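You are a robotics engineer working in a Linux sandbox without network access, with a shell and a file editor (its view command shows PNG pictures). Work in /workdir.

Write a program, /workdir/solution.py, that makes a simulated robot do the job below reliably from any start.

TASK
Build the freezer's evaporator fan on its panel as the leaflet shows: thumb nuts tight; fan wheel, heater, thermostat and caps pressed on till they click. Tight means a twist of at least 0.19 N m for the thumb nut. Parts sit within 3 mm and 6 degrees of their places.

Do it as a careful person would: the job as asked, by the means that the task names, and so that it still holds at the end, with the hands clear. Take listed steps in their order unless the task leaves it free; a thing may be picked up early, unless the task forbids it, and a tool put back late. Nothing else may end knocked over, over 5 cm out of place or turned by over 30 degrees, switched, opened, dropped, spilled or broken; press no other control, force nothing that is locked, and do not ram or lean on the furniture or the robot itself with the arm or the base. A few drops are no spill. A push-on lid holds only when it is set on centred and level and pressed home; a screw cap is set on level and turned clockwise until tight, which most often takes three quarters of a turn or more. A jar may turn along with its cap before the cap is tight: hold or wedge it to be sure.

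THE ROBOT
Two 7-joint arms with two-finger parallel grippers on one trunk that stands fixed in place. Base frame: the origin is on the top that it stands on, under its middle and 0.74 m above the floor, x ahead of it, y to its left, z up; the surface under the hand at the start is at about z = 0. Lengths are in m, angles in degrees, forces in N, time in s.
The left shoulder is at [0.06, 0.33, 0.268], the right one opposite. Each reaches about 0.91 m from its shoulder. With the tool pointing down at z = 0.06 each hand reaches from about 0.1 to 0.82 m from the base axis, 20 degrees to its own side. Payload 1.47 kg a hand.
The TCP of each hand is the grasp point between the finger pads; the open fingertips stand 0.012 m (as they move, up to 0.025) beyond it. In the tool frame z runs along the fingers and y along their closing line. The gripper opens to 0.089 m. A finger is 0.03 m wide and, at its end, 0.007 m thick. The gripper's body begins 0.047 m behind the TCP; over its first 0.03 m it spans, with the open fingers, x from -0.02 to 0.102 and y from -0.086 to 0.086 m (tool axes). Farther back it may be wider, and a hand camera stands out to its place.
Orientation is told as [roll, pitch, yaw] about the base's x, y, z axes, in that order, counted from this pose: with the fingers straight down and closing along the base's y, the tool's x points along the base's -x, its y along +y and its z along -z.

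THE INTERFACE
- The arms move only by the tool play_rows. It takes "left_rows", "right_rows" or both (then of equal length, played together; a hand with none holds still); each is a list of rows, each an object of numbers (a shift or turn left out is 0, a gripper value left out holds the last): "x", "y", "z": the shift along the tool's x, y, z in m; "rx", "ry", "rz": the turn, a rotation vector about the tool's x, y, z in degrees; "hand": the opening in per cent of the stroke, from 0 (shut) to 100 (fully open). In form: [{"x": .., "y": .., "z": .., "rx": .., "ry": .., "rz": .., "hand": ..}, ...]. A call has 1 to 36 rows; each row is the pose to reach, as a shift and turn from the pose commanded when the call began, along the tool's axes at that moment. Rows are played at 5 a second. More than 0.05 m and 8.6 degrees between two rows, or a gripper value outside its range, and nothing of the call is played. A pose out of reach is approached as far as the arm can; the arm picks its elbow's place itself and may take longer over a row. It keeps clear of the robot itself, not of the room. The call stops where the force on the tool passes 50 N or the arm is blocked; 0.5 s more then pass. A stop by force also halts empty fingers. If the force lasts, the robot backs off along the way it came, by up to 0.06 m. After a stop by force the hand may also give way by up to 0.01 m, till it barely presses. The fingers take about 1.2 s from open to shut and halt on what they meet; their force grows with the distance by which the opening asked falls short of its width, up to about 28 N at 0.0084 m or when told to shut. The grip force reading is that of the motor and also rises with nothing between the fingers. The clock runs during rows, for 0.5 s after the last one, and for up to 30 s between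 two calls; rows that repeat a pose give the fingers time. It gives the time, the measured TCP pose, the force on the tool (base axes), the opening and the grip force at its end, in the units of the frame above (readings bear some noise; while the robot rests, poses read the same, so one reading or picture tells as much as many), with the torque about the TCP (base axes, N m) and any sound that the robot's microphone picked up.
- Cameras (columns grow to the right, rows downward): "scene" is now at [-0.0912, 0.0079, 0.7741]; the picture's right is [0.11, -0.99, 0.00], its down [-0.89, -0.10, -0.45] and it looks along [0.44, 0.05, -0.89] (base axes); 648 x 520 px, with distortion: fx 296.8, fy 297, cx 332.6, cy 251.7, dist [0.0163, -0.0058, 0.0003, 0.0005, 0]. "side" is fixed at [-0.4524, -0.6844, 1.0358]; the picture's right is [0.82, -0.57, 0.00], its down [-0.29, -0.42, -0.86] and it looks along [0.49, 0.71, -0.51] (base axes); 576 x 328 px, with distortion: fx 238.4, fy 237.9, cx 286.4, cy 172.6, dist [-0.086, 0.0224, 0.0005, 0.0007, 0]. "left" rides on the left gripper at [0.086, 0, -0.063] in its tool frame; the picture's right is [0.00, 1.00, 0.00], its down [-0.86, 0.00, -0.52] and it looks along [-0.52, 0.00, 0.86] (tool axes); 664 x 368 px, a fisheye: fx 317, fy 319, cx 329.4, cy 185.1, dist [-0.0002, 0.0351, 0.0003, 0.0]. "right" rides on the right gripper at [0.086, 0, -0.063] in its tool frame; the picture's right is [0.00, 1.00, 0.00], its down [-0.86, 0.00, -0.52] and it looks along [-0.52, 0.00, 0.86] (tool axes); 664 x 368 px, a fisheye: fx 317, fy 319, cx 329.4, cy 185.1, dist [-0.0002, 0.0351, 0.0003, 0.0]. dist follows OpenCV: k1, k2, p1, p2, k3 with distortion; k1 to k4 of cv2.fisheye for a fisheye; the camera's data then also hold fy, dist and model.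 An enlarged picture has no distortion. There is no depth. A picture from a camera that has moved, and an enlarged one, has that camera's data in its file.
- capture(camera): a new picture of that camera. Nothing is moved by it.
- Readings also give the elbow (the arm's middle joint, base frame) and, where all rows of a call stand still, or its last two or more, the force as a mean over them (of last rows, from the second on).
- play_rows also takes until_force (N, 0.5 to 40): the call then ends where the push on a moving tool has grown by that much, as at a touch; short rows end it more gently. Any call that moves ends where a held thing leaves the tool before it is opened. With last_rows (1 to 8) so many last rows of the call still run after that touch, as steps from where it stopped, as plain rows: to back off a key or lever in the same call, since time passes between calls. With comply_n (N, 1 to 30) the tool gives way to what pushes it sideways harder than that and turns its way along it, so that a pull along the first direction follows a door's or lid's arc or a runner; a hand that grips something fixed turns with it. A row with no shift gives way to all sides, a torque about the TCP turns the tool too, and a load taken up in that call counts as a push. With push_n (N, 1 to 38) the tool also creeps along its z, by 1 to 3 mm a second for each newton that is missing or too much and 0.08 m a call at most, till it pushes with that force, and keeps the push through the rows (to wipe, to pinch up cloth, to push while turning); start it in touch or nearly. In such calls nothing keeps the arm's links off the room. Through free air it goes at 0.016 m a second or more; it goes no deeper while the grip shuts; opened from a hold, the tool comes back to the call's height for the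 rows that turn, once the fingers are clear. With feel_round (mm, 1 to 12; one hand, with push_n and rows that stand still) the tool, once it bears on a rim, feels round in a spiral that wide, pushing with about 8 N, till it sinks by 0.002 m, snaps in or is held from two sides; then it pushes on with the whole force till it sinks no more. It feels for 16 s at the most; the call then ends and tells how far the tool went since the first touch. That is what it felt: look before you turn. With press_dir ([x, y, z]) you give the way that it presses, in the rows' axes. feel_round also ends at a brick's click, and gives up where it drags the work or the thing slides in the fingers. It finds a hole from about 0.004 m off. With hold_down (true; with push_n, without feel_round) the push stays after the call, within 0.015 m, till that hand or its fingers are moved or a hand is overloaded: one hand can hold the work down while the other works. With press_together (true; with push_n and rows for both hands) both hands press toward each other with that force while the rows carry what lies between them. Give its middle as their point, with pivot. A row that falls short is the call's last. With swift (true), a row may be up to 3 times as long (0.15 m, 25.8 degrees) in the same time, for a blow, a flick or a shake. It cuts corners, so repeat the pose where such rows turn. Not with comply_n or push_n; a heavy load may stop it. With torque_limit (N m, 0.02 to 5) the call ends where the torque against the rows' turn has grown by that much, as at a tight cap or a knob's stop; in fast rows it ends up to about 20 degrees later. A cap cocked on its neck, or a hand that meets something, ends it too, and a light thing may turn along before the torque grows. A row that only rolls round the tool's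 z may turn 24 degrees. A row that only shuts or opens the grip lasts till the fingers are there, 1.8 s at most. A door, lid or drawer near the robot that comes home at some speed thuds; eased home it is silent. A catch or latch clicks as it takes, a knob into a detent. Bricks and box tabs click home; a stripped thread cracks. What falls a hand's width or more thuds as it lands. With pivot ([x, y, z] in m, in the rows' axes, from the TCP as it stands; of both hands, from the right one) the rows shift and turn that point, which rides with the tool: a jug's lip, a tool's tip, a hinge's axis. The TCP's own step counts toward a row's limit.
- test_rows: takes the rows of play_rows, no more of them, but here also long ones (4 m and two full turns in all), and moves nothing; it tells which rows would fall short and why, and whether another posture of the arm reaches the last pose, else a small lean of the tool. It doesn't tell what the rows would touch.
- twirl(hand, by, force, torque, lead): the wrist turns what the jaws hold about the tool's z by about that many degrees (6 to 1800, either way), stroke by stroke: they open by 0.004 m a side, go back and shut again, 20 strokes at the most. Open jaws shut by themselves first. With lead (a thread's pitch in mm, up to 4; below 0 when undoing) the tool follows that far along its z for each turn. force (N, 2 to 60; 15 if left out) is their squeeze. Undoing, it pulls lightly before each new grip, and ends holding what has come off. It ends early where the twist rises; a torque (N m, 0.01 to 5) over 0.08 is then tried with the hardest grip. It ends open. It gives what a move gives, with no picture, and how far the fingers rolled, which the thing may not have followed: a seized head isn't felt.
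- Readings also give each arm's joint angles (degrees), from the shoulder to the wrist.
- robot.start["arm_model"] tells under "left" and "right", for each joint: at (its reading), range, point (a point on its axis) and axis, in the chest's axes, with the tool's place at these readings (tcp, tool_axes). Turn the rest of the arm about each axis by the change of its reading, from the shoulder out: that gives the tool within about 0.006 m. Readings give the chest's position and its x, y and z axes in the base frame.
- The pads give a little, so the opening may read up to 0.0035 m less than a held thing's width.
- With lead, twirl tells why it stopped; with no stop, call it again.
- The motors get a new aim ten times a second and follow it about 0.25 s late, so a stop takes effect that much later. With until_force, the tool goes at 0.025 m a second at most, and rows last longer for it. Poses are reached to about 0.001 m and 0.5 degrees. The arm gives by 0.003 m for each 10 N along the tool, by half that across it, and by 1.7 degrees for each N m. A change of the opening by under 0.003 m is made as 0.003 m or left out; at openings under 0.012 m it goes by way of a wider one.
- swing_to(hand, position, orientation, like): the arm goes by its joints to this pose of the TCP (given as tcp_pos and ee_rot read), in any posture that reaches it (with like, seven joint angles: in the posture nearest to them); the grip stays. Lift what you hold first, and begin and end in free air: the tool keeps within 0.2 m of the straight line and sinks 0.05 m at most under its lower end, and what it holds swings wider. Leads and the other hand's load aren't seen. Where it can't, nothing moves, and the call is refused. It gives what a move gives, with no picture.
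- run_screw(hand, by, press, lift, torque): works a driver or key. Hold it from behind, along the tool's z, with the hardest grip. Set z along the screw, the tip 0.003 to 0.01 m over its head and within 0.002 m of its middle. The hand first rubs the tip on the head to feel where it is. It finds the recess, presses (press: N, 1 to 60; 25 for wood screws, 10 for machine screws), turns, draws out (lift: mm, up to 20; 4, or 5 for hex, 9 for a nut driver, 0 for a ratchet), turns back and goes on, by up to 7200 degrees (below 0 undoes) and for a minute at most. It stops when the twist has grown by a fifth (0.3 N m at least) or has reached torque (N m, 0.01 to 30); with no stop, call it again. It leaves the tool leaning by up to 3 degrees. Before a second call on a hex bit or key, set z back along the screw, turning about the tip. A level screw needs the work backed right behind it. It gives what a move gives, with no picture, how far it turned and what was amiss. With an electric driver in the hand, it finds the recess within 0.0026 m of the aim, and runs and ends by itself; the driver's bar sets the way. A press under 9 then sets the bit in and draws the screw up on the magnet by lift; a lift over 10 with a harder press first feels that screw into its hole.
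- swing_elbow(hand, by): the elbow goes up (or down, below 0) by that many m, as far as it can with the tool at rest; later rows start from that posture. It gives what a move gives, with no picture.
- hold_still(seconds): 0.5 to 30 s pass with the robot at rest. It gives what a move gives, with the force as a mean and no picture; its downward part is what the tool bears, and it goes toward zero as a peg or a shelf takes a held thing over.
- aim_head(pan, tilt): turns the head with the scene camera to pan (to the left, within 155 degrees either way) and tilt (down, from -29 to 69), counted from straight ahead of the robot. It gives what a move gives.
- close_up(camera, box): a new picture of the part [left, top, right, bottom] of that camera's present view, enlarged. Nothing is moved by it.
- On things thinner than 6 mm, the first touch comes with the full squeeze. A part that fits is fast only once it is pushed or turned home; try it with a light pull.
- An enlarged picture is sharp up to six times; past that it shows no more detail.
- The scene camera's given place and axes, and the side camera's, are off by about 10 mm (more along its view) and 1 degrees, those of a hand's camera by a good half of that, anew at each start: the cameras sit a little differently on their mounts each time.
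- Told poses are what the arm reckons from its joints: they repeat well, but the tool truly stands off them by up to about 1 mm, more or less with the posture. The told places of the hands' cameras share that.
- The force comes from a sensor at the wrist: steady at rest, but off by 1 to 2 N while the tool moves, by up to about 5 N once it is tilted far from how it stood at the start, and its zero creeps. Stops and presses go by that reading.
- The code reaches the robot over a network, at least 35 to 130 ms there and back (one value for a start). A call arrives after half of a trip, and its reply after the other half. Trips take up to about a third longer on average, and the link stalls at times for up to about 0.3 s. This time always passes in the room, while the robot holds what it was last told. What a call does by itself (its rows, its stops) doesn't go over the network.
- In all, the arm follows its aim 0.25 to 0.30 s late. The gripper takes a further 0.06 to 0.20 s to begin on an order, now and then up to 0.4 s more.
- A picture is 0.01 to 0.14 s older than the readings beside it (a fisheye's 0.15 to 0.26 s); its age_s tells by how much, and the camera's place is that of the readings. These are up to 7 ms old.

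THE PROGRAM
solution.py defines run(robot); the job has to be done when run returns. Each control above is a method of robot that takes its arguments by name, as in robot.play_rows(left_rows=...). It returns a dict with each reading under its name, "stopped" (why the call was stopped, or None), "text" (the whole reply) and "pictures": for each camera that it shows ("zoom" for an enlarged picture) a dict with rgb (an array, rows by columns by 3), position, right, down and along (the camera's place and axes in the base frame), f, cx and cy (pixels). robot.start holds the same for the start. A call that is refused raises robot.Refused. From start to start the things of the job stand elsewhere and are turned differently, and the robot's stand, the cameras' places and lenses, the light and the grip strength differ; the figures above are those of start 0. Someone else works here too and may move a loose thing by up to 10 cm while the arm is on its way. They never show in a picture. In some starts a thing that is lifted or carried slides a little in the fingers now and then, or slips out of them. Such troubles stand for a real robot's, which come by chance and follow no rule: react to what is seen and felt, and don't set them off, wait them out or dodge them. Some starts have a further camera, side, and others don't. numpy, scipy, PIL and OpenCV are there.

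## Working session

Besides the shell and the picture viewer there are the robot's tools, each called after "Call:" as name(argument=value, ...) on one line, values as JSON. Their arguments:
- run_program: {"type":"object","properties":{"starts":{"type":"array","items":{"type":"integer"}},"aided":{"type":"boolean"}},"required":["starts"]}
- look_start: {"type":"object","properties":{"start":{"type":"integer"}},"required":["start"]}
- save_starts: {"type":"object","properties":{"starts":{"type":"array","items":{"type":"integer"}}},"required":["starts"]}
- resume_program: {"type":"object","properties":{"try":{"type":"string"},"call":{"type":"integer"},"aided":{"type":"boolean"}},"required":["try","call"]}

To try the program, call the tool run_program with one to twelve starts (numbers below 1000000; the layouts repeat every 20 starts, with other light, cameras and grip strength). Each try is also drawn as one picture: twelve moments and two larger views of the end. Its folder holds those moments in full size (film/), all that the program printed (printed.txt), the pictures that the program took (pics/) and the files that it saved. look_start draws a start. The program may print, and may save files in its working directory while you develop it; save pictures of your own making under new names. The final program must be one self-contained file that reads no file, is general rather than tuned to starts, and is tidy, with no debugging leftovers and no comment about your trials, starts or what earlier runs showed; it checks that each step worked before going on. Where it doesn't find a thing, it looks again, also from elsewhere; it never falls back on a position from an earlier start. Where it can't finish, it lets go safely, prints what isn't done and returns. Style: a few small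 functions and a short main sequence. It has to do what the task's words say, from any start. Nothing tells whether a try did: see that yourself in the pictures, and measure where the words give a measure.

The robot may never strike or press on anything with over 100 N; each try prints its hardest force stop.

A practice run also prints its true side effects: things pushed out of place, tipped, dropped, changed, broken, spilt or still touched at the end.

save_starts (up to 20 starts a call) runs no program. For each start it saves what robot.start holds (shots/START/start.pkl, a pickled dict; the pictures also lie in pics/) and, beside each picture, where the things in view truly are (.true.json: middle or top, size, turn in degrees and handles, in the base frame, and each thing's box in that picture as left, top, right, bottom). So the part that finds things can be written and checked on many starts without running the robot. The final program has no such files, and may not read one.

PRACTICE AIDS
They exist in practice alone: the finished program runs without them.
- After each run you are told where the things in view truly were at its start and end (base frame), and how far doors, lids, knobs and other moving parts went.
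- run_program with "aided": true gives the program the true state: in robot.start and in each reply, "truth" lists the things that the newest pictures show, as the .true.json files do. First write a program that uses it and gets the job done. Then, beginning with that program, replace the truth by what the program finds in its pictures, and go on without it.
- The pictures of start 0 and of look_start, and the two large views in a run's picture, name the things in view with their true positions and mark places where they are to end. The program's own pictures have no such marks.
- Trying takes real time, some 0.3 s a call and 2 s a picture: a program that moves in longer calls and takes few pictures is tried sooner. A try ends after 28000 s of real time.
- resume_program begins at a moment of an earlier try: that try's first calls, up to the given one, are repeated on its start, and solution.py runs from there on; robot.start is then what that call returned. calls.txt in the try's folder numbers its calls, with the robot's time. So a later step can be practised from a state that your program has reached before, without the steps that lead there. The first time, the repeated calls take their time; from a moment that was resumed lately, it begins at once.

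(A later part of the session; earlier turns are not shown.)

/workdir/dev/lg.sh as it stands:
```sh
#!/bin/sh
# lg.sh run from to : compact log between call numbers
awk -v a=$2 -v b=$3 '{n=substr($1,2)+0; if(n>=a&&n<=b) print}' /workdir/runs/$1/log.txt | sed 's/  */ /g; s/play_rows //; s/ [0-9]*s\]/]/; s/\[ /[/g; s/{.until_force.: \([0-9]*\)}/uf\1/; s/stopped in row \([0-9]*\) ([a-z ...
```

```bash
cd /workdir; python3 dev/stats.py 040; echo; sh dev/lg.sh 040_start61 192 250 140 | grep -v "fit P"
```

```text
040_start60 tilt [0.13, 0.21]; 040_start61 tilt [0.08, 0.14]; 040_start62 tilt [0.13, 0.28]; 040_start63 tilt [0.08, 0.14]; 040_start64 tilt [0.09, 0.18]; 040_start65 tilt [0.12, 0.22]; 040_start66 tilt [0.11, 0.24]; 040_start67 tilt [0.09, 0.15]; 040_start68 tilt [0.11, 0.21]; 040_start69 tilt [0.12, 0.28]; 040_start70 tilt [0.11, 0.35]; 040_start71 tilt [0.09, 0.24]; 
spacer     n=24 held z 4.17±0.22 dz -0.11 share 0.86 min 0.73| seated z 0.12 toolx -0.04 y -0.04 | H [-0.2  0.4  0.9]
bush       n=24 held z 4.09±0.21 dz 0.30 share 0.96 min 0.89| seated z -0.08 toolx -0.01 y 0.05 | H [-1.3 -0.   1.6]
motor      n=13 held z 6.89±0.20 dz 0.45 share 0.74 min 0.64| seated z -0.40 toolx -0.04 y 0.04 | H [-0.6 -0.5 -0.5 -0.4 -0.3 -0.3 -0.2 -0.2 -0.1 -0.   0.   0.2]
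strap      n=12 held z 4.06±0.26 dz 0.18 share 0.93 min 0.85| seated z 0.32 toolx 0.22 y 0.12 | H [-0.2 -0.1 -0.   0.   0.   0.   0.1  0.2  0.2  0.2  0.4  0.4  0.5]
thumb nut  n=26 held z 3.79±0.28 dz 0.44 share 1.00 min 0.93| seated z 1.38 toolx -0.37 y 0.04 | H [5.3 5.9 6.4]
fan wheel  n=12 held z 4.18±0.25 dz -0.10 share 0.84 min 0.81| seated z -0.29 toolx 1.06 y -0.18 | H [-2.4 -1.2 -1.  -0.9 -0.6 -0.6 -0.5 -0.4 -0.4 -0.2 -0.1  0. ]
thermostat n=12 held z 5.31±0.27 dz 0.17 share 0.85 min 0.81| seated z 0.39 toolx -0.18 y 0.07 | H [-0.8 -0.3  0.   0.2  0.2  0.4  0.5  0.6  0.6  0.8  0.9]
heater     n=12 held z 10.97±0.20 dz 0.27 share 0.84 min 0.81| seated z -0.07 toolx 0.46 y -0.03 | H [-0.6 -0.4 -0.3 -0.2 -0.2 -0.2 -0.2 -0.1  0.   0.1  0.1  0.2]
grommet    n=48 held z 4.30±0.65 dz 0.40 share 0.94 min 0.82| seated z 0.06 toolx -0.04 y -0.04 | H [-0.3  0.1  0.5]
guard      n=13 held z 4.51±1.31 dz -0.31 share 0.68 min 0.64| seated z 0.11 toolx 0.37 y -0.23 | H [-0.7 -0.7 -0.6 -0.5 -0.5 -0.5 -0.4 -0.3 -0.3 -0.2 -0.1  0.1]
cap        n=48 held z 4.15±0.24 dz -0.21 share 0.91 min 0.84| seated z 0.20 toolx 0.31 y 0.10 | H [-4.1 -0.2  0.5]

[192] uf9 [263.2 327.4 50.9] [-0.1, 0.0, -89.7] F [0.4, 0.1, -0.7] gap 24.0 
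[193] [263.5 327.7 244.9] [-0.1, 0.2, -89.7] F [0.3, 0.0, -0.3] gap 24.0 
[194] swing_to [350.2 394.4 359.2] [36.5, -54.5, -31.2] F [0.5, 0.2, -0.3] gap 24.0 [2 -60 0 151 157 -30 3]
[195] swing_to [431.5 348.6 511.5] [103.6, -53.9, -106.8] F [0.4, 0.2, -0.3] gap 24.0 [0 -60 0 150 145 10 0]
[196] swing_to [433.4 330.8 536.7] [93.1, -9.4, -107.1] F [0.4, 0.3, -0.3] gap 24.0 [-1 -60 0 150 101 17 -1]
[197] swing_to [433.2 320. 529.2] [74.1, 37.0, -115.6] F [0.4, 0.1, -0.3] gap 24.0 [0 -60 0 150 50 20 0]
[198] swing_to [413.2 330.4 437.1] [0.0, 50.0, 179.9] F [0.5, 0.2, -0.1] gap 24.0 [0 -60 0 150 0 40 0]
[199] swing_to [210.4 41.7 244.9] [-0.1, 0.0, -166.5] F [0.5, 0.1, -0.3] gap 24.0 [65 -29 -2 141 -1 68 77]
[200] CROWD 21
[201] fit strap 0.66/258 [210.61 41.6 217.8 -0.09 1.14 13.54] d [-0.32 -0.16 -1.17 -0.25 1.3 -0.02]
[202] fit strap 0.95/220 [208.03 40.97 217.15 0.09 -0.04 13.57] d [-2.91 -0.78 -1.81 0.06 0.16 0.01]
[204] [213.1 43. 163.8] [0.0, 0.1, -166.5] F [0.3, 0.1, -0.2] gap 24.0 
[205] fit strap 0.91/258 [210.81 42.28 136.04 0.06 -0.08 13.54] d [0.02 0.04 -0.01 0.06 0.07 -0.03]
[207] uf6 [213.9 43.2 140.3] [-0.1, 0.0, -166.5] F [0.4, 0.3, -0.2] gap 24.0 
[208] uf5 [214. 43.2 120.1] [-0.1, 0.0, -166.5] F [0.2, 0.2, -0.2] gap 24.0 
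[209] fit strap 0.90/251 [211.7 42.54 92.44 0.2 -0.11 13.59] d [0.05 0.02 0.09 0.06 -0.13 0.05]
[211] uf6 [214.3 43. 118. ] [0.0, 0.0, -166.5] F [0.4, 0.3, -0.2] gap 24.0 
[212] uf6 [214. 43.4 112. ] [0.0, 0.0, -166.5] F [0.3, 0.3, -0.2] gap 24.0 
[213] uf6 [214.4 43.3 98.6] [-0.1, 0.0, -166.5] F [0.5, 0.2, -0.1] gap 24.0 
[214] uf6 [214.4 42.7 95.8] [-0.1, 0.0, -166.5] F [0.4, 0.2, 0.6] gap 24.0 r7 TOUCH
[214] HEIGHT strap 0.18
[215] [214.4 42.7 95.7] [-0.1, 0.0, -166.5] F [0.6, 0.2, 0.1] gap 29.5 
[216] [214.2 42.9 120.6] [0.0, 0.1, -166.5] F [0.3, 0.1, 0.0] gap 29.5 
[218] fit strap 0.80/315 [210.23 42.24 69.98 3.86 1.22 13.63] d [-1.66 -0.14 1.94 3.72 1.79 0.3 ]
[218] SEATED strap [-1.64 0.24 1.94 4.03 0.88 0.3 ] tool [-1.64 -0.25 -1.94]
[218] PRINT strap: the part sits askew
[219] [214.2 42.9 245.7] [0.0, 0.1, -166.5] F [0.3, 0.1, 0.0] gap 29.5 
[220] swing_to [210.7 40.3 245.4] [-4.0, -0.7, -166.4] F [0.4, 0.3, 0.0] gap 29.5 [60 -25 2 138 1 72 76]
[221] CROWD 7
[223] [210.7 40.6 245.2] [-4.0, -0.7, -166.4] F [0.4, 0.2, 0.0] gap 32.4 
[224] [214.3 38.7 135.2] [-4.1, -0.8, -166.4] F [0.3, 0.0, 0.3] gap 32.4 
[225] fit strap 0.84/263 [212.14 42.86 68.17 3.85 1.16 13.67] d [-0.41 0.71 0.14 0. -0.06 -0.04]
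[225] fit strap 0.89/267 [212.69 42.35 68.54 -0.42 -0.2 13.67] d [0.55 -0.52 0.37 -4.07 -1.85 -0.01]
[225] fit strap 0.89/267 [212.68 42.34 68.53 -0.47 -0.21 13.67] d [-0.01 -0.01 -0.01 -0.05 -0.01 -0. ]
[225] fit strap 0.88/267 [212.7 42.34 68.55 -0.49 -0.22 13.67] d [0.01 -0.01 0.01 -0.06 -0.02 0. ]
[226] uf6 [212.5 42.4 95.2] [0.3, 0.2, -166.5] F [0.3, 0.1, 0.2] gap 32.4 
[227] [212.5 42.4 95.3] [0.3, 0.2, -166.5] F [0.3, 0.1, 0.4] gap 24.0 
[228] fit strap 0.91/202 [212.2 41.98 68.19 -0.16 -0.29 13.6 ] d [-0.5 -0.36 -0.35 0.27 -0.06 -0.07]
[229] uf9 [213.2 42.5 115.7] [0.3, 0.2, -166.4] F [0.5, 0.1, -0.1] gap 24.0 
[230] [212.6 42.8 244.3] [0.3, 0.2, -166.4] F [0.2, 0.2, -0.3] gap 24.0 
[231] swing_to [211.4 42.1 245. ] [0.0, -0.1, 13.2] F [0.4, 0.1, -0.3] gap 24.0 [62 -29 1 141 0 68 -105]
[232] CROWD 16
[233] fit strap 0.87/259 [211.81 42.41 217.75 0.22 -0.32 -166.72] d [-0.06 -0. -0.14 -0.1 -0.12 -0.03]
[235] [211.6 42.2 163.2] [0.2, 0.0, 13.3] F [0.3, 0.0, -0.2] gap 24.0 
[236] fit strap 0.89/258 [211.91 42.6 136.01 0. -0.16 -166.65] d [-0.03 0.01 0.05 -0.08 0.02 -0.03]
[238] uf6 [212.2 42.4 141. ] [0.3, 0.0, 13.3] F [0.3, -0.1, -0.2] gap 24.0 
[239] uf5 [212.2 42.5 120.2] [0.3, 0.0, 13.3] F [0.4, 0.1, -0.2] gap 24.0 
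[240] fit strap 0.95/251 [212.56 42.95 92.89 0.1 -0.08 -166.64] d [0.06 0.01 -0.11 -0.04 -0.08 0.01]
[242] uf6 [212.2 42.9 116.8] [0.3, 0.0, 13.3] F [0.5, 0.2, -0.1] gap 24.0 
[243] uf6 [212.1 43.1 111.9] [0.3, 0.0, 13.3] F [0.4, -0.1, -0.2] gap 24.0 
[244] uf6 [212.2 42.9 98.3] [0.3, 0.0, 13.3] F [0.4, 0.2, -0.3] gap 24.0 
[245] uf6 [212.2 42.8 95.5] [0.3, 0.1, 13.3] F [0.2, 0.6, 2.9] gap 24.0 
[245] HEIGHT strap 0.21
[246] [212.4 43. 93.3] [0.3, 0.1, 13.3] F [0.2, 0.1, 0.2] gap 29.5 
[247] [212.4 42.9 119.4] [0.3, 0.1, 13.3] F [0.3, 0.1, -0.1] gap 29.5 
[249] fit strap 0.98/234 [212.81 43.23 68.49 -0.38 -0.35 -166.4 ] d [0.46 0.18 0.33 -0.27 0.2 0.21]
[249] SEATED strap [-0.49 -0.07 0.33 0.21 -0.26 0.21] tool [-0.49 0.07 -0.33]
[250] [212. 42.7 245.9] [0.2, 0.0, 13.3] F [0.2, 0.1, -0.1] gap 29.5 
[250] ===== 6 thumb nut
```

```bash
cd /workdir; sh dev/lg.sh 040_start69 146 162 140 | grep -v "fit P"; echo; sh dev/lg.sh 040_start67 118 150 140 | grep -v "fit P"; echo;  sh dev/lg.sh 040_start67 319 340 140 | grep -v "fit P" | grep -v "fit thumb nut~* 0.[0-3]"
```

```text
[146] CROWD 1
[148] [309.3 442.9 244.9] [0.1, -0.1, -90.1] F [0.0, -0.2, -0.1] gap 32.9 
[149] [309.1 442.6 73.3] [0.0, -0.1, -90.1] F [-0.1, -0.3, 0.3] gap 32.9 
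[150] fit bush 0.99/355 [309.32 442.29 3.67 -0.02 0.02 0. ] d [-0.15 -0.1 1.35 -0.03 0.02 0. ]
[151] uf6 [309.2 442.3 34.7] [0.0, -0.1, -90.1] F [-0.2, -0.4, 0.2] gap 32.9 
[152] [309.2 442.3 34.7] [0.0, -0.1, -90.1] F [-0.5, -0.3, 0.4] gap 22.0 
[153] fit bush 0.10/287 [309.55 437.05 3.73 1.14 0.03 -0. ] d [0.23 -5.24 0.05 1.16 0.01 -0. ]
[154] [309.2 442.3 34.6] [0.0, -0.1, -90.1] F [-0.5, -0.3, 0.1] gap 30.1 
[155] [309.6 442.5 59.4] [0.1, -0.1, -90.1] F [-0.3, 0.0, -0.1] gap 30.1 
[155] PRINT bush: the fingers missed the part
[156] [309. 441.9 244.9] [0.1, -0.1, -90.1] F [0.2, 0.1, 0.2] gap 30.1 
[157] SEEN bush lean 0 period 0 0.87@[344. 350. 3.]
[157] SEEN bush lean -20 period 180 0.59@[344. 353. 4.]
[158] swing_to [344. 350.2 245. ] [-0.1, -0.2, 105.2] F [-0.3, -0.3, 0.3] gap 30.1 [-3 -38 -1 147 -1 71 -78]
[159] CROWD 0
[161] [344. 350.3 245.1] [-0.1, -0.2, 104.8] F [0.1, 0.0, 0.5] gap 32.9 
[162] [343.2 350.4 73.8] [0.0, -0.2, 104.8] F [-0.2, -0.1, 0.7] gap 32.9 

[118] [360. 306.8 244.8] [0.0, 0.1, 97.4] F [0.1, 0.0, -0.1] gap 13.5 
[119] [359.7 306.9 125.5] [0.0, 0.1, 97.4] F [0.1, 0.2, -0.2] gap 13.5 
[121] uf6 [359.7 306.9 85.2] [0.0, 0.2, 97.4] F [0.0, 0.2, -0.1] gap 13.5 
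[122] [359.7 306.9 85.3] [0.0, 0.2, 97.4] F [-0.1, 0.1, -0.2] gap 5.0 
[123] fit motor 0.76/476 [359.57 306.2 7.04 -0.61 -0.05 -82.46] d [-0.22 -0.5 0.1 -0.44 0.29 0.03]
[124] uf9 [359.4 307. 104.9] [0.1, 0.1, 97.4] F [-0.2, 0.2, -4.2] gap 5.0 
[125] [359.6 306.6 244.7] [0.1, 0.1, 97.4] F [-0.1, 0.2, -4.0] gap 5.0 
[126] swing_to [392. 45.7 245.5] [-0.4, -0.2, 11.3] F [-0.2, 0.2, -4.2] gap 5.0 [40 -7 0 122 0 65 -128]
[127] CROWD 0
[128] fit motor 0.20/488 [392.19 45.35 168.05 1.27 -0.01 -169.62] d [0.26 -0. 0.82 0.09 -0.85 -1.06]
[129] fit motor 0.40/498 [389.96 44.52 155.52 0.01 -0.95 -170.86] d [-1.97 -0.83 -11.71 -0.62 -0.07 -2.3 ]
[130] [391. 44.7 245.1] [-0.3, -0.2, 11.2] F [-0.4, -0.2, -4.2] gap 5.0 
[130] PRINT motor: the part has shifted too far in the fingers
[131] swing_to [359.3 307.6 244.7] [0.1, 0.1, 97.5] F [-0.2, 0.0, -4.0] gap 5.0 [4 -35 0 145 0 70 -78]
[132] CROWD 0
[133] [359.6 306.9 130.1] [0.2, 0.1, 97.4] F [-0.4, -0.5, -4.2] gap 5.0 
[134] uf4 [359.8 307.4 100.8] [0.1, 0.1, 97.4] F [-0.3, -0.2, -3.1] gap 5.0 r18 TOUCH
[135] [359.8 307.4 100.7] [0.1, 0.1, 97.4] F [-0.2, -0.1, -0.2] gap 10.9 
[136] [359.9 307.8 125.9] [0.1, 0.1, 97.4] F [-0.1, -0.1, 0.0] gap 10.9 
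[137] [360.1 306.9 245.3] [0.1, 0.1, 97.4] F [-0.2, 0.1, -0.2] gap 10.9 
[138] swing_to [359.7 307.2 245. ] [0.1, 0.0, -179.9] F [-0.2, 0.0, -0.1] gap 10.9 [3 -35 1 145 1 70 4]
[139] SEEN motor lean 0 period 360 0.76@[360. 307. 4.] 0.75@[360. 308. 4.] 0.69@[348. 307. -1.] 0.76@[361. 308. 4.] 0.77@[361. 310. 4.] 0.67
[140] swing_to [355.2 304.4 244.9] [4.5, 2.7, -87.4] F [-0.5, 0.2, -0.3] gap 10.9 [0 -40 7 149 1 66 97]
[141] CROWD 0
[143] [355. 304.4 244.8] [5.0, 2.7, -87.5] F [-0.2, -0.1, -0.4] gap 13.9 
[144] [359.5 303.2 125. ] [0.5, 1.4, -87.6] F [0.0, -0.1, -0.2] gap 13.9 
[145] fit motor 0.74/698 [359.97 306.68 6.95 1.26 1.33 -87.44] d [-0.19 0.17 0.17 0.2 0.26 -0.07]
[145] fit motor 0.74/698 [359.97 306.68 6.96 1.24 1.31 -87.46] d [-0.19 0.17 0.18 0.17 0.26 -0.1 ]
[145] fit motor 0.75/698 [359.97 306.67 6.94 1.27 1.34 -87.42] d [-0.19 0.16 0.16 0.21 0.26 -0.06]
[146] uf6 [359.4 304.6 84.8] [0.2, 1.4, -87.3] F [-0.3, -0.1, -0.4] gap 13.9 
[147] [359.5 304.3 86.1] [0.3, 1.4, -87.3] F [-0.2, 0.0, -0.1] gap 5.0 
[148] fit motor 0.72/486 [359.87 306.32 7.24 0.96 0.61 -87.32] d [-0.29 -0.19 0.45 -0.45 -0.03 0.04]
[149] uf9 [360.1 304.4 105.5] [0.2, 1.4, -87.3] F [0.1, -0.5, -4.0] gap 5.0 
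[150] [359.7 304.4 245.3] [0.2, 1.4, -87.3] F [0.2, -0.2, -3.7] gap 5.0 

[319] [210. 428.9 186.2] [0.2, -0.1, 0.3] F [-0.2, -0.4, -0.5] gap 0.0 r4 the held thing left the tool
[319] PRINT thumb nut: the part slipped out of the fingers
[320] [209.5 429.2 245. ] [0.1, 0.1, 0.2] F [0.1, -0.3, -0.1] gap 0.0 
[321] SEEN thumb nut lean 0 period 0 0.94@[210. 425. 4.]
[322] swing_to [209.5 425.4 244.9] [0.1, 0.0, 0.2] F [0.0, -0.4, -0.2] gap 0.0 [16 -36 -29 142 163 -71 -2]
[323] CROWD 21
[325] [209.6 425.1 245. ] [0.1, 0.0, 0.2] F [-0.2, -0.2, -0.2] gap 34.7 
[326] [210.4 424.5 71.3] [0.1, 0.1, 0.2] F [0.0, -0.3, -0.4] gap 34.7 
[327] PRINT thumb nut: the part is not where it was
[328] [210.1 424.4 245.3] [0.1, -0.1, 0.1] F [-0.1, -0.1, -0.3] gap 34.7 
[329] SEEN thumb nut lean 0 period 0 0.85@[219. 346. 4.]
[330] swing_to [219. 345.9 245.3] [-0.2, 0.1, -165.2] F [-0.3, 0.0, -0.4] gap 34.7 [41 -39 -26 145 163 -72 -139]
[331] CROWD 1
[333] [219. 346. 245.3] [-0.2, 0.1, -165.0] F [-0.2, 0.0, -0.4] gap 34.7 
[334] [217.8 345.9 71.8] [-0.2, 0.0, -165.0] F [0.0, -0.1, -0.2] gap 34.7 
[335] fit thumb nut 0.99/277 [216.87 345.7 3.43 0.01 -0.01 0. ] d [-0.99 -0.36 -0.43 0.02 -0.01 0. ]
[335] fit thumb nut 0.99/277 [216.87 345.7 3.43 0.02 -0.01 0. ] d [-0.99 -0.36 -0.57 0.02 -0.01 0. ]
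[335] SEEN thumb nut lean 0 period 0 0.99@[217. 346. 3.]
[335] fit thumb nut~ 0.56/448 [216.84 345.7 7.38 0.04 0. -0. ] d [1.98 1.14 3.38 0.04 0. -0. ]
[336] uf6 [217.4 345.9 32. ] [-0.2, 0.1, -165.1] F [0.0, -0.4, -0.1] gap 34.7 
[337] [217.5 345.8 32.1] [-0.2, 0.1, -165.1] F [0.1, -0.3, -0.2] gap 24.4 
[338] fit thumb nut 0.98/283 [217.4 345.91 3.94 0.48 -0.1 0. ] d [0.54 0.21 0.51 0.47 -0.09 0. ]
[339] uf9 [216.6 345.4 51.7] [-0.2, 0.1, -165.0] F [-0.2, -0.1, -0.8] gap 24.4 
[340] [217. 345.2 244.9] [-0.2, 0.1, -165.0] F [0.0, -0.1, -0.6] gap 24.4 
```

```bash
cd /workdir && ls && ls src dev && wc -l src/*.py && diff -r src dev/src_v8 && echo same
```

```text
dev
log.txt
pics
runs
shots
solution.py
src
start0
viz
dev:
Ts.pkl
base.py
debug.py
e1.py
e10.py
e2.py
e3.py
e4.py
e5.py
e6.py
e7.py
e8.py
e9.py
ed.py
fitmotor.py
fitpanel.py
fitpanel2.py
fitparts.py
fitparts2.py
h0.py
kin.py
kin_.py
lg.sh
lib.py
mk.sh
mont.py
motor.pkl
reach.py
res.py
sq2.py
squash.py
src_v1
src_v2
src_v3
src_v4
src_v5
src_v6
src_v7
src_v7b
src_v8
stats.py
sw.py
th.pkl
th2.pkl
th3.pkl
tri.py

src:
a_geometry.py
b_vision.py
c_parts.py
d_hand.py
e_bench.py
f_work.py
g_main.py
   72 src/a_geometry.py
  237 src/b_vision.py
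  142 src/c_parts.py
  181 src/d_hand.py
  247 src/e_bench.py
  411 src/f_work.py
   99 src/g_main.py
 1389 total
same
```

```bash
cd /workdir && cat src/a_geometry.py src/b_vision.py
```

```text
"""Builds the evaporator fan on its panel, step by step as the leaflet shows.

All lengths in this file are in mm and all angles in degrees; poses are 4x4 matrices.
Things are found by fitting the edges of simple solid models to the hand cameras' pictures.
"""
import time
from collections import namedtuple
from dataclasses import dataclass, replace

import cv2
import numpy as np
from scipy.optimize import least_squares
from scipy.spatial.transform import Rotation


class Trouble(Exception):
    """The job can't go on."""


class Setback(Trouble):
    """This go at a step has failed."""


# ---------------------------------------------------------------- poses

def pose(at=(0, 0, 0), turn=(0, 0, 0)):
    """The pose with this place and this rotation vector."""
    T = np.eye(4)
    T[:3, :3] = Rotation.from_rotvec(np.array(turn, float), degrees=True).as_matrix()
    T[:3, 3] = at
    return T


def upright(x=0, y=0, z=0, yaw=0):
    return pose((x, y, z), (0, 0, yaw))


def inverse(T):
    return np.linalg.inv(T)


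def moved(T, points):
    return np.asarray(points, float) @ T[:3, :3].T + T[:3, 3]


def raised(T, by):
    return pose((0, 0, by)) @ T


def as_vector(T):
    """Shift and rotation vector of a pose, as six numbers."""
    return np.r_[T[:3, 3], Rotation.from_matrix(T[:3, :3]).as_rotvec(degrees=True)]


def yaw_of(T):
    return np.degrees(np.arctan2(T[1, 0], T[0, 0]))


def tilt_of(T):
    return np.degrees(np.arccos(np.clip(T[2, 2], -1, 1)))


def wrapped(angle, period=360):
    return (angle + period / 2) % period - period / 2


def apart(A, B):
    return np.linalg.norm(A[:3, 3] - B[:3, 3])


def unit(v):
    return v / np.maximum(np.linalg.norm(v, axis=-1, keepdims=True), 1e-9)


# ---------------------------------------------------------------- solid models

class Shape:
    """Upright cylinders (x, y, r, z0, z1; with a top radius after them, cones) and boxes
    (x0, x1, y0, y1, z0, z1), with further edges that are circles (x, y, r, z), lines (from, to), wire hoops
    (r, z, wire radius) or rods (from, to, wire radius). Bulk is cylinders and boxes that only hide and obstruct."""

    def __init__(self, cylinders=(), boxes=(), circles=(), lines=(), hoops=(), rods=(), bulk=()):
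        self.cones = [(*c, c[2])[:6] for c in cylinders]
        self.cylinders = [(x, y, min(r0, r1), z0, z1) for x, y, r0, z0, z1, r1 in self.cones]
        self.cylinders += [b for b in bulk if len(b) == 5]
        self.boxes = list(boxes) + [b for b in bulk if len(b) == 6]
        self.circles, self.hoops, self.rods = list(circles), list(hoops), list(rods)
        for x, y, r0, z0, z1, r1 in self.cones:
            self.circles += [(x, y, r0, z0), (x, y, r1, z1)]
        self.lines = list(lines)
        for x0, x1, y0, y1, z0, z1 in boxes:
            ring = [(x0, y0), (x1, y0), (x1, y1), (x0, y1)]
            for a, b in zip(ring, ring[1:] + ring[:1]):
                self.lines += [((*a, z0), (*b, z0)), ((*a, z1), (*b, z1)), ((*a, z0), (*a, z1))]

    def edges(self, eye, step):
        """Points along the edges and outlines seen from eye, with the edges' directions."""
        lines, points, directions = list(self.lines), [], []
        for x, y, r0, z0, z1, r1 in self.cones:
            grazing = (r0 + (r1 - r0) * (eye[2] - z0) / (z1 - z0)) / max(np.hypot(eye[0] - x, eye[1] - y), 0.01)
            for side in (-1, 1) if abs(grazing) < 1 else ():
                a = np.arctan2(eye[1] - y, eye[0] - x) + side * np.arccos(grazing)
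                lines.append([(x + r * np.cos(a), y + r * np.sin(a), z) for r, z in ((r0, z0), (r1, z1))])
        for a, b, wire in self.rods:
            across = wire * unit(np.cross(np.subtract(b, a), eye - a))
            lines += [(a + across, b + across), (a - across, b - across)]
        for a, b in np.array(lines, float).reshape(-1, 2, 3):
            n = int(np.linalg.norm(b - a) / step + 0.37) + 1
            points.append(a + np.outer((np.arange(n) + 0.5) / n, b - a))
            directions.append(np.tile(unit(b - a), (n, 1)))
        wires = [(0, 0, r, z, side * wire) for r, z, wire in self.hoops for side in (-1, 1)]
        for x, y, r, z, wire in [(*circle, 0) for circle in self.circles] + wires:
            a = np.linspace(0, 2 * np.pi, int(6.3 * r / step) + 6, endpoint=False)
            ring = np.c_[x + r * np.cos(a), y + r * np.sin(a), np.full_like(a, z)]
            directions.append(np.c_[-np.sin(a), np.cos(a), np.zeros_like(a)])
            points.append(ring + wire * unit(np.cross(directions[-1], eye - ring)) if wire else ring)
        return np.vstack(points), np.vstack(directions)

    def hides(self, points, eye, grow):
        """Which points lie behind a solid, grown by so much all round."""
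        ray = eye - points
        ray[np.abs(ray) < 1e-6] = 1e-6
        hidden = np.zeros(len(points), bool)
        for box in self.boxes:
            low, high = np.array(box[::2]) - grow, np.array(box[1::2]) + grow
            t0, t1 = (low - points) / ray, (high - points) / ray
            hidden |= np.minimum(np.maximum(t0, t1).min(1), 1) > np.maximum(np.minimum(t0, t1).max(1), 0)
        flat = (ray[:, :2] ** 2).sum(1)
        for x, y, r, z0, z1 in self.cylinders:
            offset = points[:, :2] - (x, y)
            mid = -(offset * ray[:, :2]).sum(1) / flat
            half = np.sqrt(np.maximum(mid ** 2 - ((offset ** 2).sum(1) - (r + grow) ** 2) / flat, 0))
            t0, t1 = (z0 - grow - points[:, 2]) / ray[:, 2], (z1 + grow - points[:, 2]) / ray[:, 2]
            enter = np.maximum(np.maximum(mid - half, np.minimum(t0, t1)), 0)
            hidden |= np.minimum(np.minimum(mid + half, np.maximum(t0, t1)), 1) > enter
        return hidden

    def distances(self, points):
        """How near the points come to each of its solids (below 0: inside it)."""
        gaps = [np.maximum(np.array(b[::2]) - points, points - np.array(b[1::2])) for b in self.boxes]
        gaps += [np.c_[np.hypot(points[:, 0] - x, points[:, 1] - y) - r,
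                       np.maximum(z0 - points[:, 2], points[:, 2] - z1)] for x, y, r, z0, z1 in self.cylinders]
        return np.array([(np.linalg.norm(np.maximum(gap, 0), axis=1) + np.minimum(gap.max(1), 0)).min() for gap in gaps])


class Turned:
    """A shape as it is when put in the pose T."""

    def __init__(self, shape, T):
        self.shape, self.T, self.back = shape, T, inverse(T)

    def edges(self, eye, step):
        points, directions = self.shape.edges(moved(self.back, eye), step)
        return moved(self.T, points), directions @ self.T[:3, :3].T

    def hides(self, points, eye, grow):
        return self.shape.hides(moved(self.back, points), moved(self.back, eye), grow)

    def distances(self, points):
        return self.shape.distances(moved(self.back, points))


# ---------------------------------------------------------------- pictures

Fit = namedtuple("Fit", "pose share count")


def merit(found):
    """Edge points that were found speak for a fit, those that weren't against it."""
    return found.count * (found.share - 0.3)


class View:
    """An undistorted picture, the camera's pose, and the (shape, pose) pairs that block its sight."""

    def __init__(self, picture, camera, blockers=()):
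        self.rgb = picture["rgb"].astype(np.float32)
        self.lens = np.array([[picture["f"], 0, picture["cx"]], [0, picture["f"], picture["cy"]], [0, 0, 1]])
        self.camera, self.blockers, self.maps = camera, list(blockers), {}
        smooth = cv2.GaussianBlur(16 * np.sqrt(self.rgb + 8), (0, 0), 1.1)
        self.slopes = [cv2.Sobel(smooth, -1, dx, 1 - dx, scale=1 / 8) for dx in (1, 0)]
        self.grain = max(0.25, float(np.median(np.linalg.norm(self.slopes[0], axis=2))))

    def project(self, points):
        seen = moved(inverse(self.camera), points) @ self.lens.T
        return seen[:, :2] / np.maximum(seen[:, 2:], 1), seen[:, 2]

    def on_level(self, pixels, z):
        """The points at this height that these pixels show."""
        rays = np.c_[pixels, np.ones(len(pixels))] @ (self.camera[:3, :3] @ inverse(self.lens)).T
        return self.camera[:3, 3] + rays * (z - self.camera[2, 3]) / np.minimum(rays[:, 2:], -0.01)

    def shows(self, points, others=(), grow=0.6):
        pixels, depth = self.project(points)
        shown = (depth > 20) & (pixels > 4).all(1) & (pixels < np.array(self.rgb.shape[1::-1]) - 5).all(1)
        for shape, T in [*self.blockers, *others]:
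            if shown.any():
                back = inverse(T)
                shown[shown] = ~shape.hides(moved(back, points[shown]), moved(back, self.camera[:3, 3]), grow)
        return shown

    def edges(self, shape, T, step, others=()):
        """The shape's visible edge points: base frame places, pixels, and normals in the picture."""
        eye = moved(inverse(T), self.camera[:3, 3])
        points, directions = shape.edges(eye, step)
        open_ = ~shape.hides(points, eye, -0.2)
        points, directions = moved(T, points[open_]), directions[open_] @ T[:3, :3].T
        shown = self.shows(points, others)
        points, directions = points[shown], directions[shown]
        pixels = self.project(points)[0]
        along = unit(self.project(points + 0.1 * directions)[0] - pixels)
        return points, pixels, np.c_[-along[:, 1], along[:, 0]]

    def nearest_edges(self, pixels, normals, reach):
        """For each pixel: how far along its normal the likeliest edge lies, and how strong it is."""
        steps = np.arange(-np.ceil(reach) - 1, np.ceil(reach) + 2)
        along = np.c_[normals[:, 1], -normals[:, 0]]
        spots = pixels[:, None] + steps[None, :, None] * normals[:, None]
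        sx, sy = (sum(sample(s, spots + k * along[:, None]) for k in (-1.5, 0, 1.5)) / 3 for s in self.slopes)
        nx, ny = normals[:, 0, None, None], normals[:, 1, None, None]
        across = np.linalg.norm(sx * nx + sy * ny, axis=2)
        strength = (across - 1.5 * np.linalg.norm(sx * ny - sy * nx, axis=2))[:, 1:-1] / self.grain
        peak = (across[:, 1:-1] >= across[:, :-2]) & (across[:, 1:-1] > across[:, 2:]) & (strength > 2)
        worth = peak * np.log1p(np.maximum(strength, 0)) * np.exp(-0.7 * (steps[1:-1] / reach) ** 2)
        rows, best = np.arange(len(pixels)), worth.argmax(1)
        a, b, c = (across[rows, best + k] for k in range(3))
        offset = steps[best + 1] + np.clip(0.5 * (a - c) / np.minimum(a - 2 * b + c, -1e-6), -0.5, 0.5)
        return offset, strength[rows, best] * peak[rows, best]

    def edge_maps(self, width):
        """For each of twelve directions, a picture of where such edges are, spread by width pixels."""
        if width not in self.maps:
            self.maps[width] = []
            for a in np.arange(12) * np.pi / 12:
                c, s = float(np.cos(a)), float(np.sin(a))
                across = np.linalg.norm(self.slopes[0] * c + self.slopes[1] * s, axis=2)
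                along = np.linalg.norm(self.slopes[1] * c - self.slopes[0] * s, axis=2)
                edge = np.clip(((across - 2 * along) / self.grain - 1.5) / 5, 0, 1)
                self.maps[width].append(cv2.blur(cv2.dilate(edge, np.ones((width, width), np.uint8)), (width, width)))
        return self.maps[width]

    def colour(self, points):
        return np.median(sample(self.rgb, self.project(points)[0][None])[0], axis=0)


def sample(image, pixels):
    return cv2.remap(image, pixels.astype(np.float32), None, cv2.INTER_LINEAR)


def fit(views, shape, start, slack, reach=3.0, others=(), frame=None, give=0.01):
    """Moves a shape from the pose start till its edges lie on those of the pictures.

    slack is how far it may well shift along and turn about the axes of frame (six numbers), give by how
    many per cent it may be squashed along that frame's y, and reach how far edges are looked for at first.
    share tells how much of the outline was found."""
    frame = pose(start[:3, 3]) if frame is None else frame
    change, prior = np.zeros(7), np.diag(1 / np.square([*slack, give]))
    for narrowing in (1, 1, 0.7, 0.5, 0.35, 0.25, 0.15, 0.1, 0, 0):
        T = frame @ pose(change[:3], change[3:6]) @ np.diag([1, 1 + change[6] / 100, 1, 1]) @ inverse(frame) @ start
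        slopes, errors, weights, hits = [], [], [], []
        for view in views:
            scale = view.lens[0, 0] / apart(view.camera, T)
            points, pixels, normals = view.edges(shape, T, 6 / scale, others)
            if len(points) < 4:
                continue
            span = max(2.5, reach * scale * narrowing)
            offset, strength = view.nearest_edges(pixels, normals, span)
            shifts = [((view.project(points + 0.01 * axis)[0] - pixels) * normals).sum(1) / 0.01 for axis in frame[:3, :3].T]
            pull, local = np.array(shifts).T, moved(inverse(frame), points)
            slopes.append(np.c_[pull, np.radians(np.cross(local, pull)), pull[:, 1] * local[:, 1] / 100])
            errors.append(offset)
            weights.append(np.minimum(strength / 8, 1) / (1 + (offset / (0.35 * span)) ** 2) / (0.6 * span) ** 2)
            hits.append((strength > 0) & (np.abs(offset) < max(1.3, 0.3 * scale)))
        if not slopes:
            return Fit(start, 0.0, 0)
        J, e, w, hit = np.vstack(slopes), np.concatenate(errors), np.concatenate(weights), np.concatenate(hits)
        change += np.linalg.solve(J.T @ (J * w[:, None]) + prior, J.T @ (w * e) - prior @ change)
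        change[6] = np.clip(change[6], -40, 5)
    return Fit(frame @ pose(change[:3], change[3:6]) @ inverse(frame) @ start, float(hit.mean()), len(hit))


def search(view, shape, stance, middle, radius, yaws, cell, others=(), most=4):
    """Slides a shape, held in the pose stance, over the table; returns the best (score, pose) pairs."""
    scale = view.lens[0, 0] / apart(view.camera, upright(*middle) @ stance)
    maps = view.edge_maps(2 * int(max(1, 0.7 * cell * scale)) + 1)
    n = int(radius / cell) + 1
    camera = view.lens @ inverse(view.camera)[:3]
    best, best_yaw = np.zeros((2, 2 * n + 1, 2 * n + 1), np.float32)
    for yaw in yaws:
        T = upright(*middle, 0, yaw) @ stance
        eye = moved(inverse(T), view.camera[:3, 3])
        points, directions = shape.edges(eye, max(2, cell))
        keep = np.flatnonzero(~shape.hides(points, eye, -0.2))
        for other, place in others:
            keep = keep[~other.hides(moved(inverse(place), points[keep]), moved(inverse(place), eye), 0)]
        keep = keep[np.linspace(0, len(keep) - 1, min(len(keep), 120)).astype(int)]
        points = moved(T, points[keep])
        along = view.project(points + 0.1 * directions[keep] @ T[:3, :3].T)[0] - view.project(points)[0]
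        bins = np.round(np.arctan2(along[:, 0], -along[:, 1]) / np.pi * 12).astype(int) % 12
        score, warp = np.zeros_like(best), np.c_[camera[:, :2] * cell, np.zeros(3)]
        for warp[:, 2], b in zip((points - (n * cell, n * cell, 0)) @ camera[:, :3].T + camera[:, 3], bins):
            score += cv2.warpPerspective(maps[b], warp, score.shape, flags=cv2.WARP_INVERSE_MAP)
        score /= len(points)
        best_yaw[score > best] = yaw
        best = np.maximum(best, score)
    rows, cols = np.nonzero((best >= cv2.dilate(best, np.ones((7, 7), np.uint8))) & (best > 0.2))
    order = np.argsort(-best[rows, cols])[:most]
    return [(best[r, c], upright(middle[0] + (c - n) * cell, middle[1] + (r - n) * cell, 0, best_yaw[r, c]) @ stance)
            for r, c in zip(rows[order], cols[order])]
```

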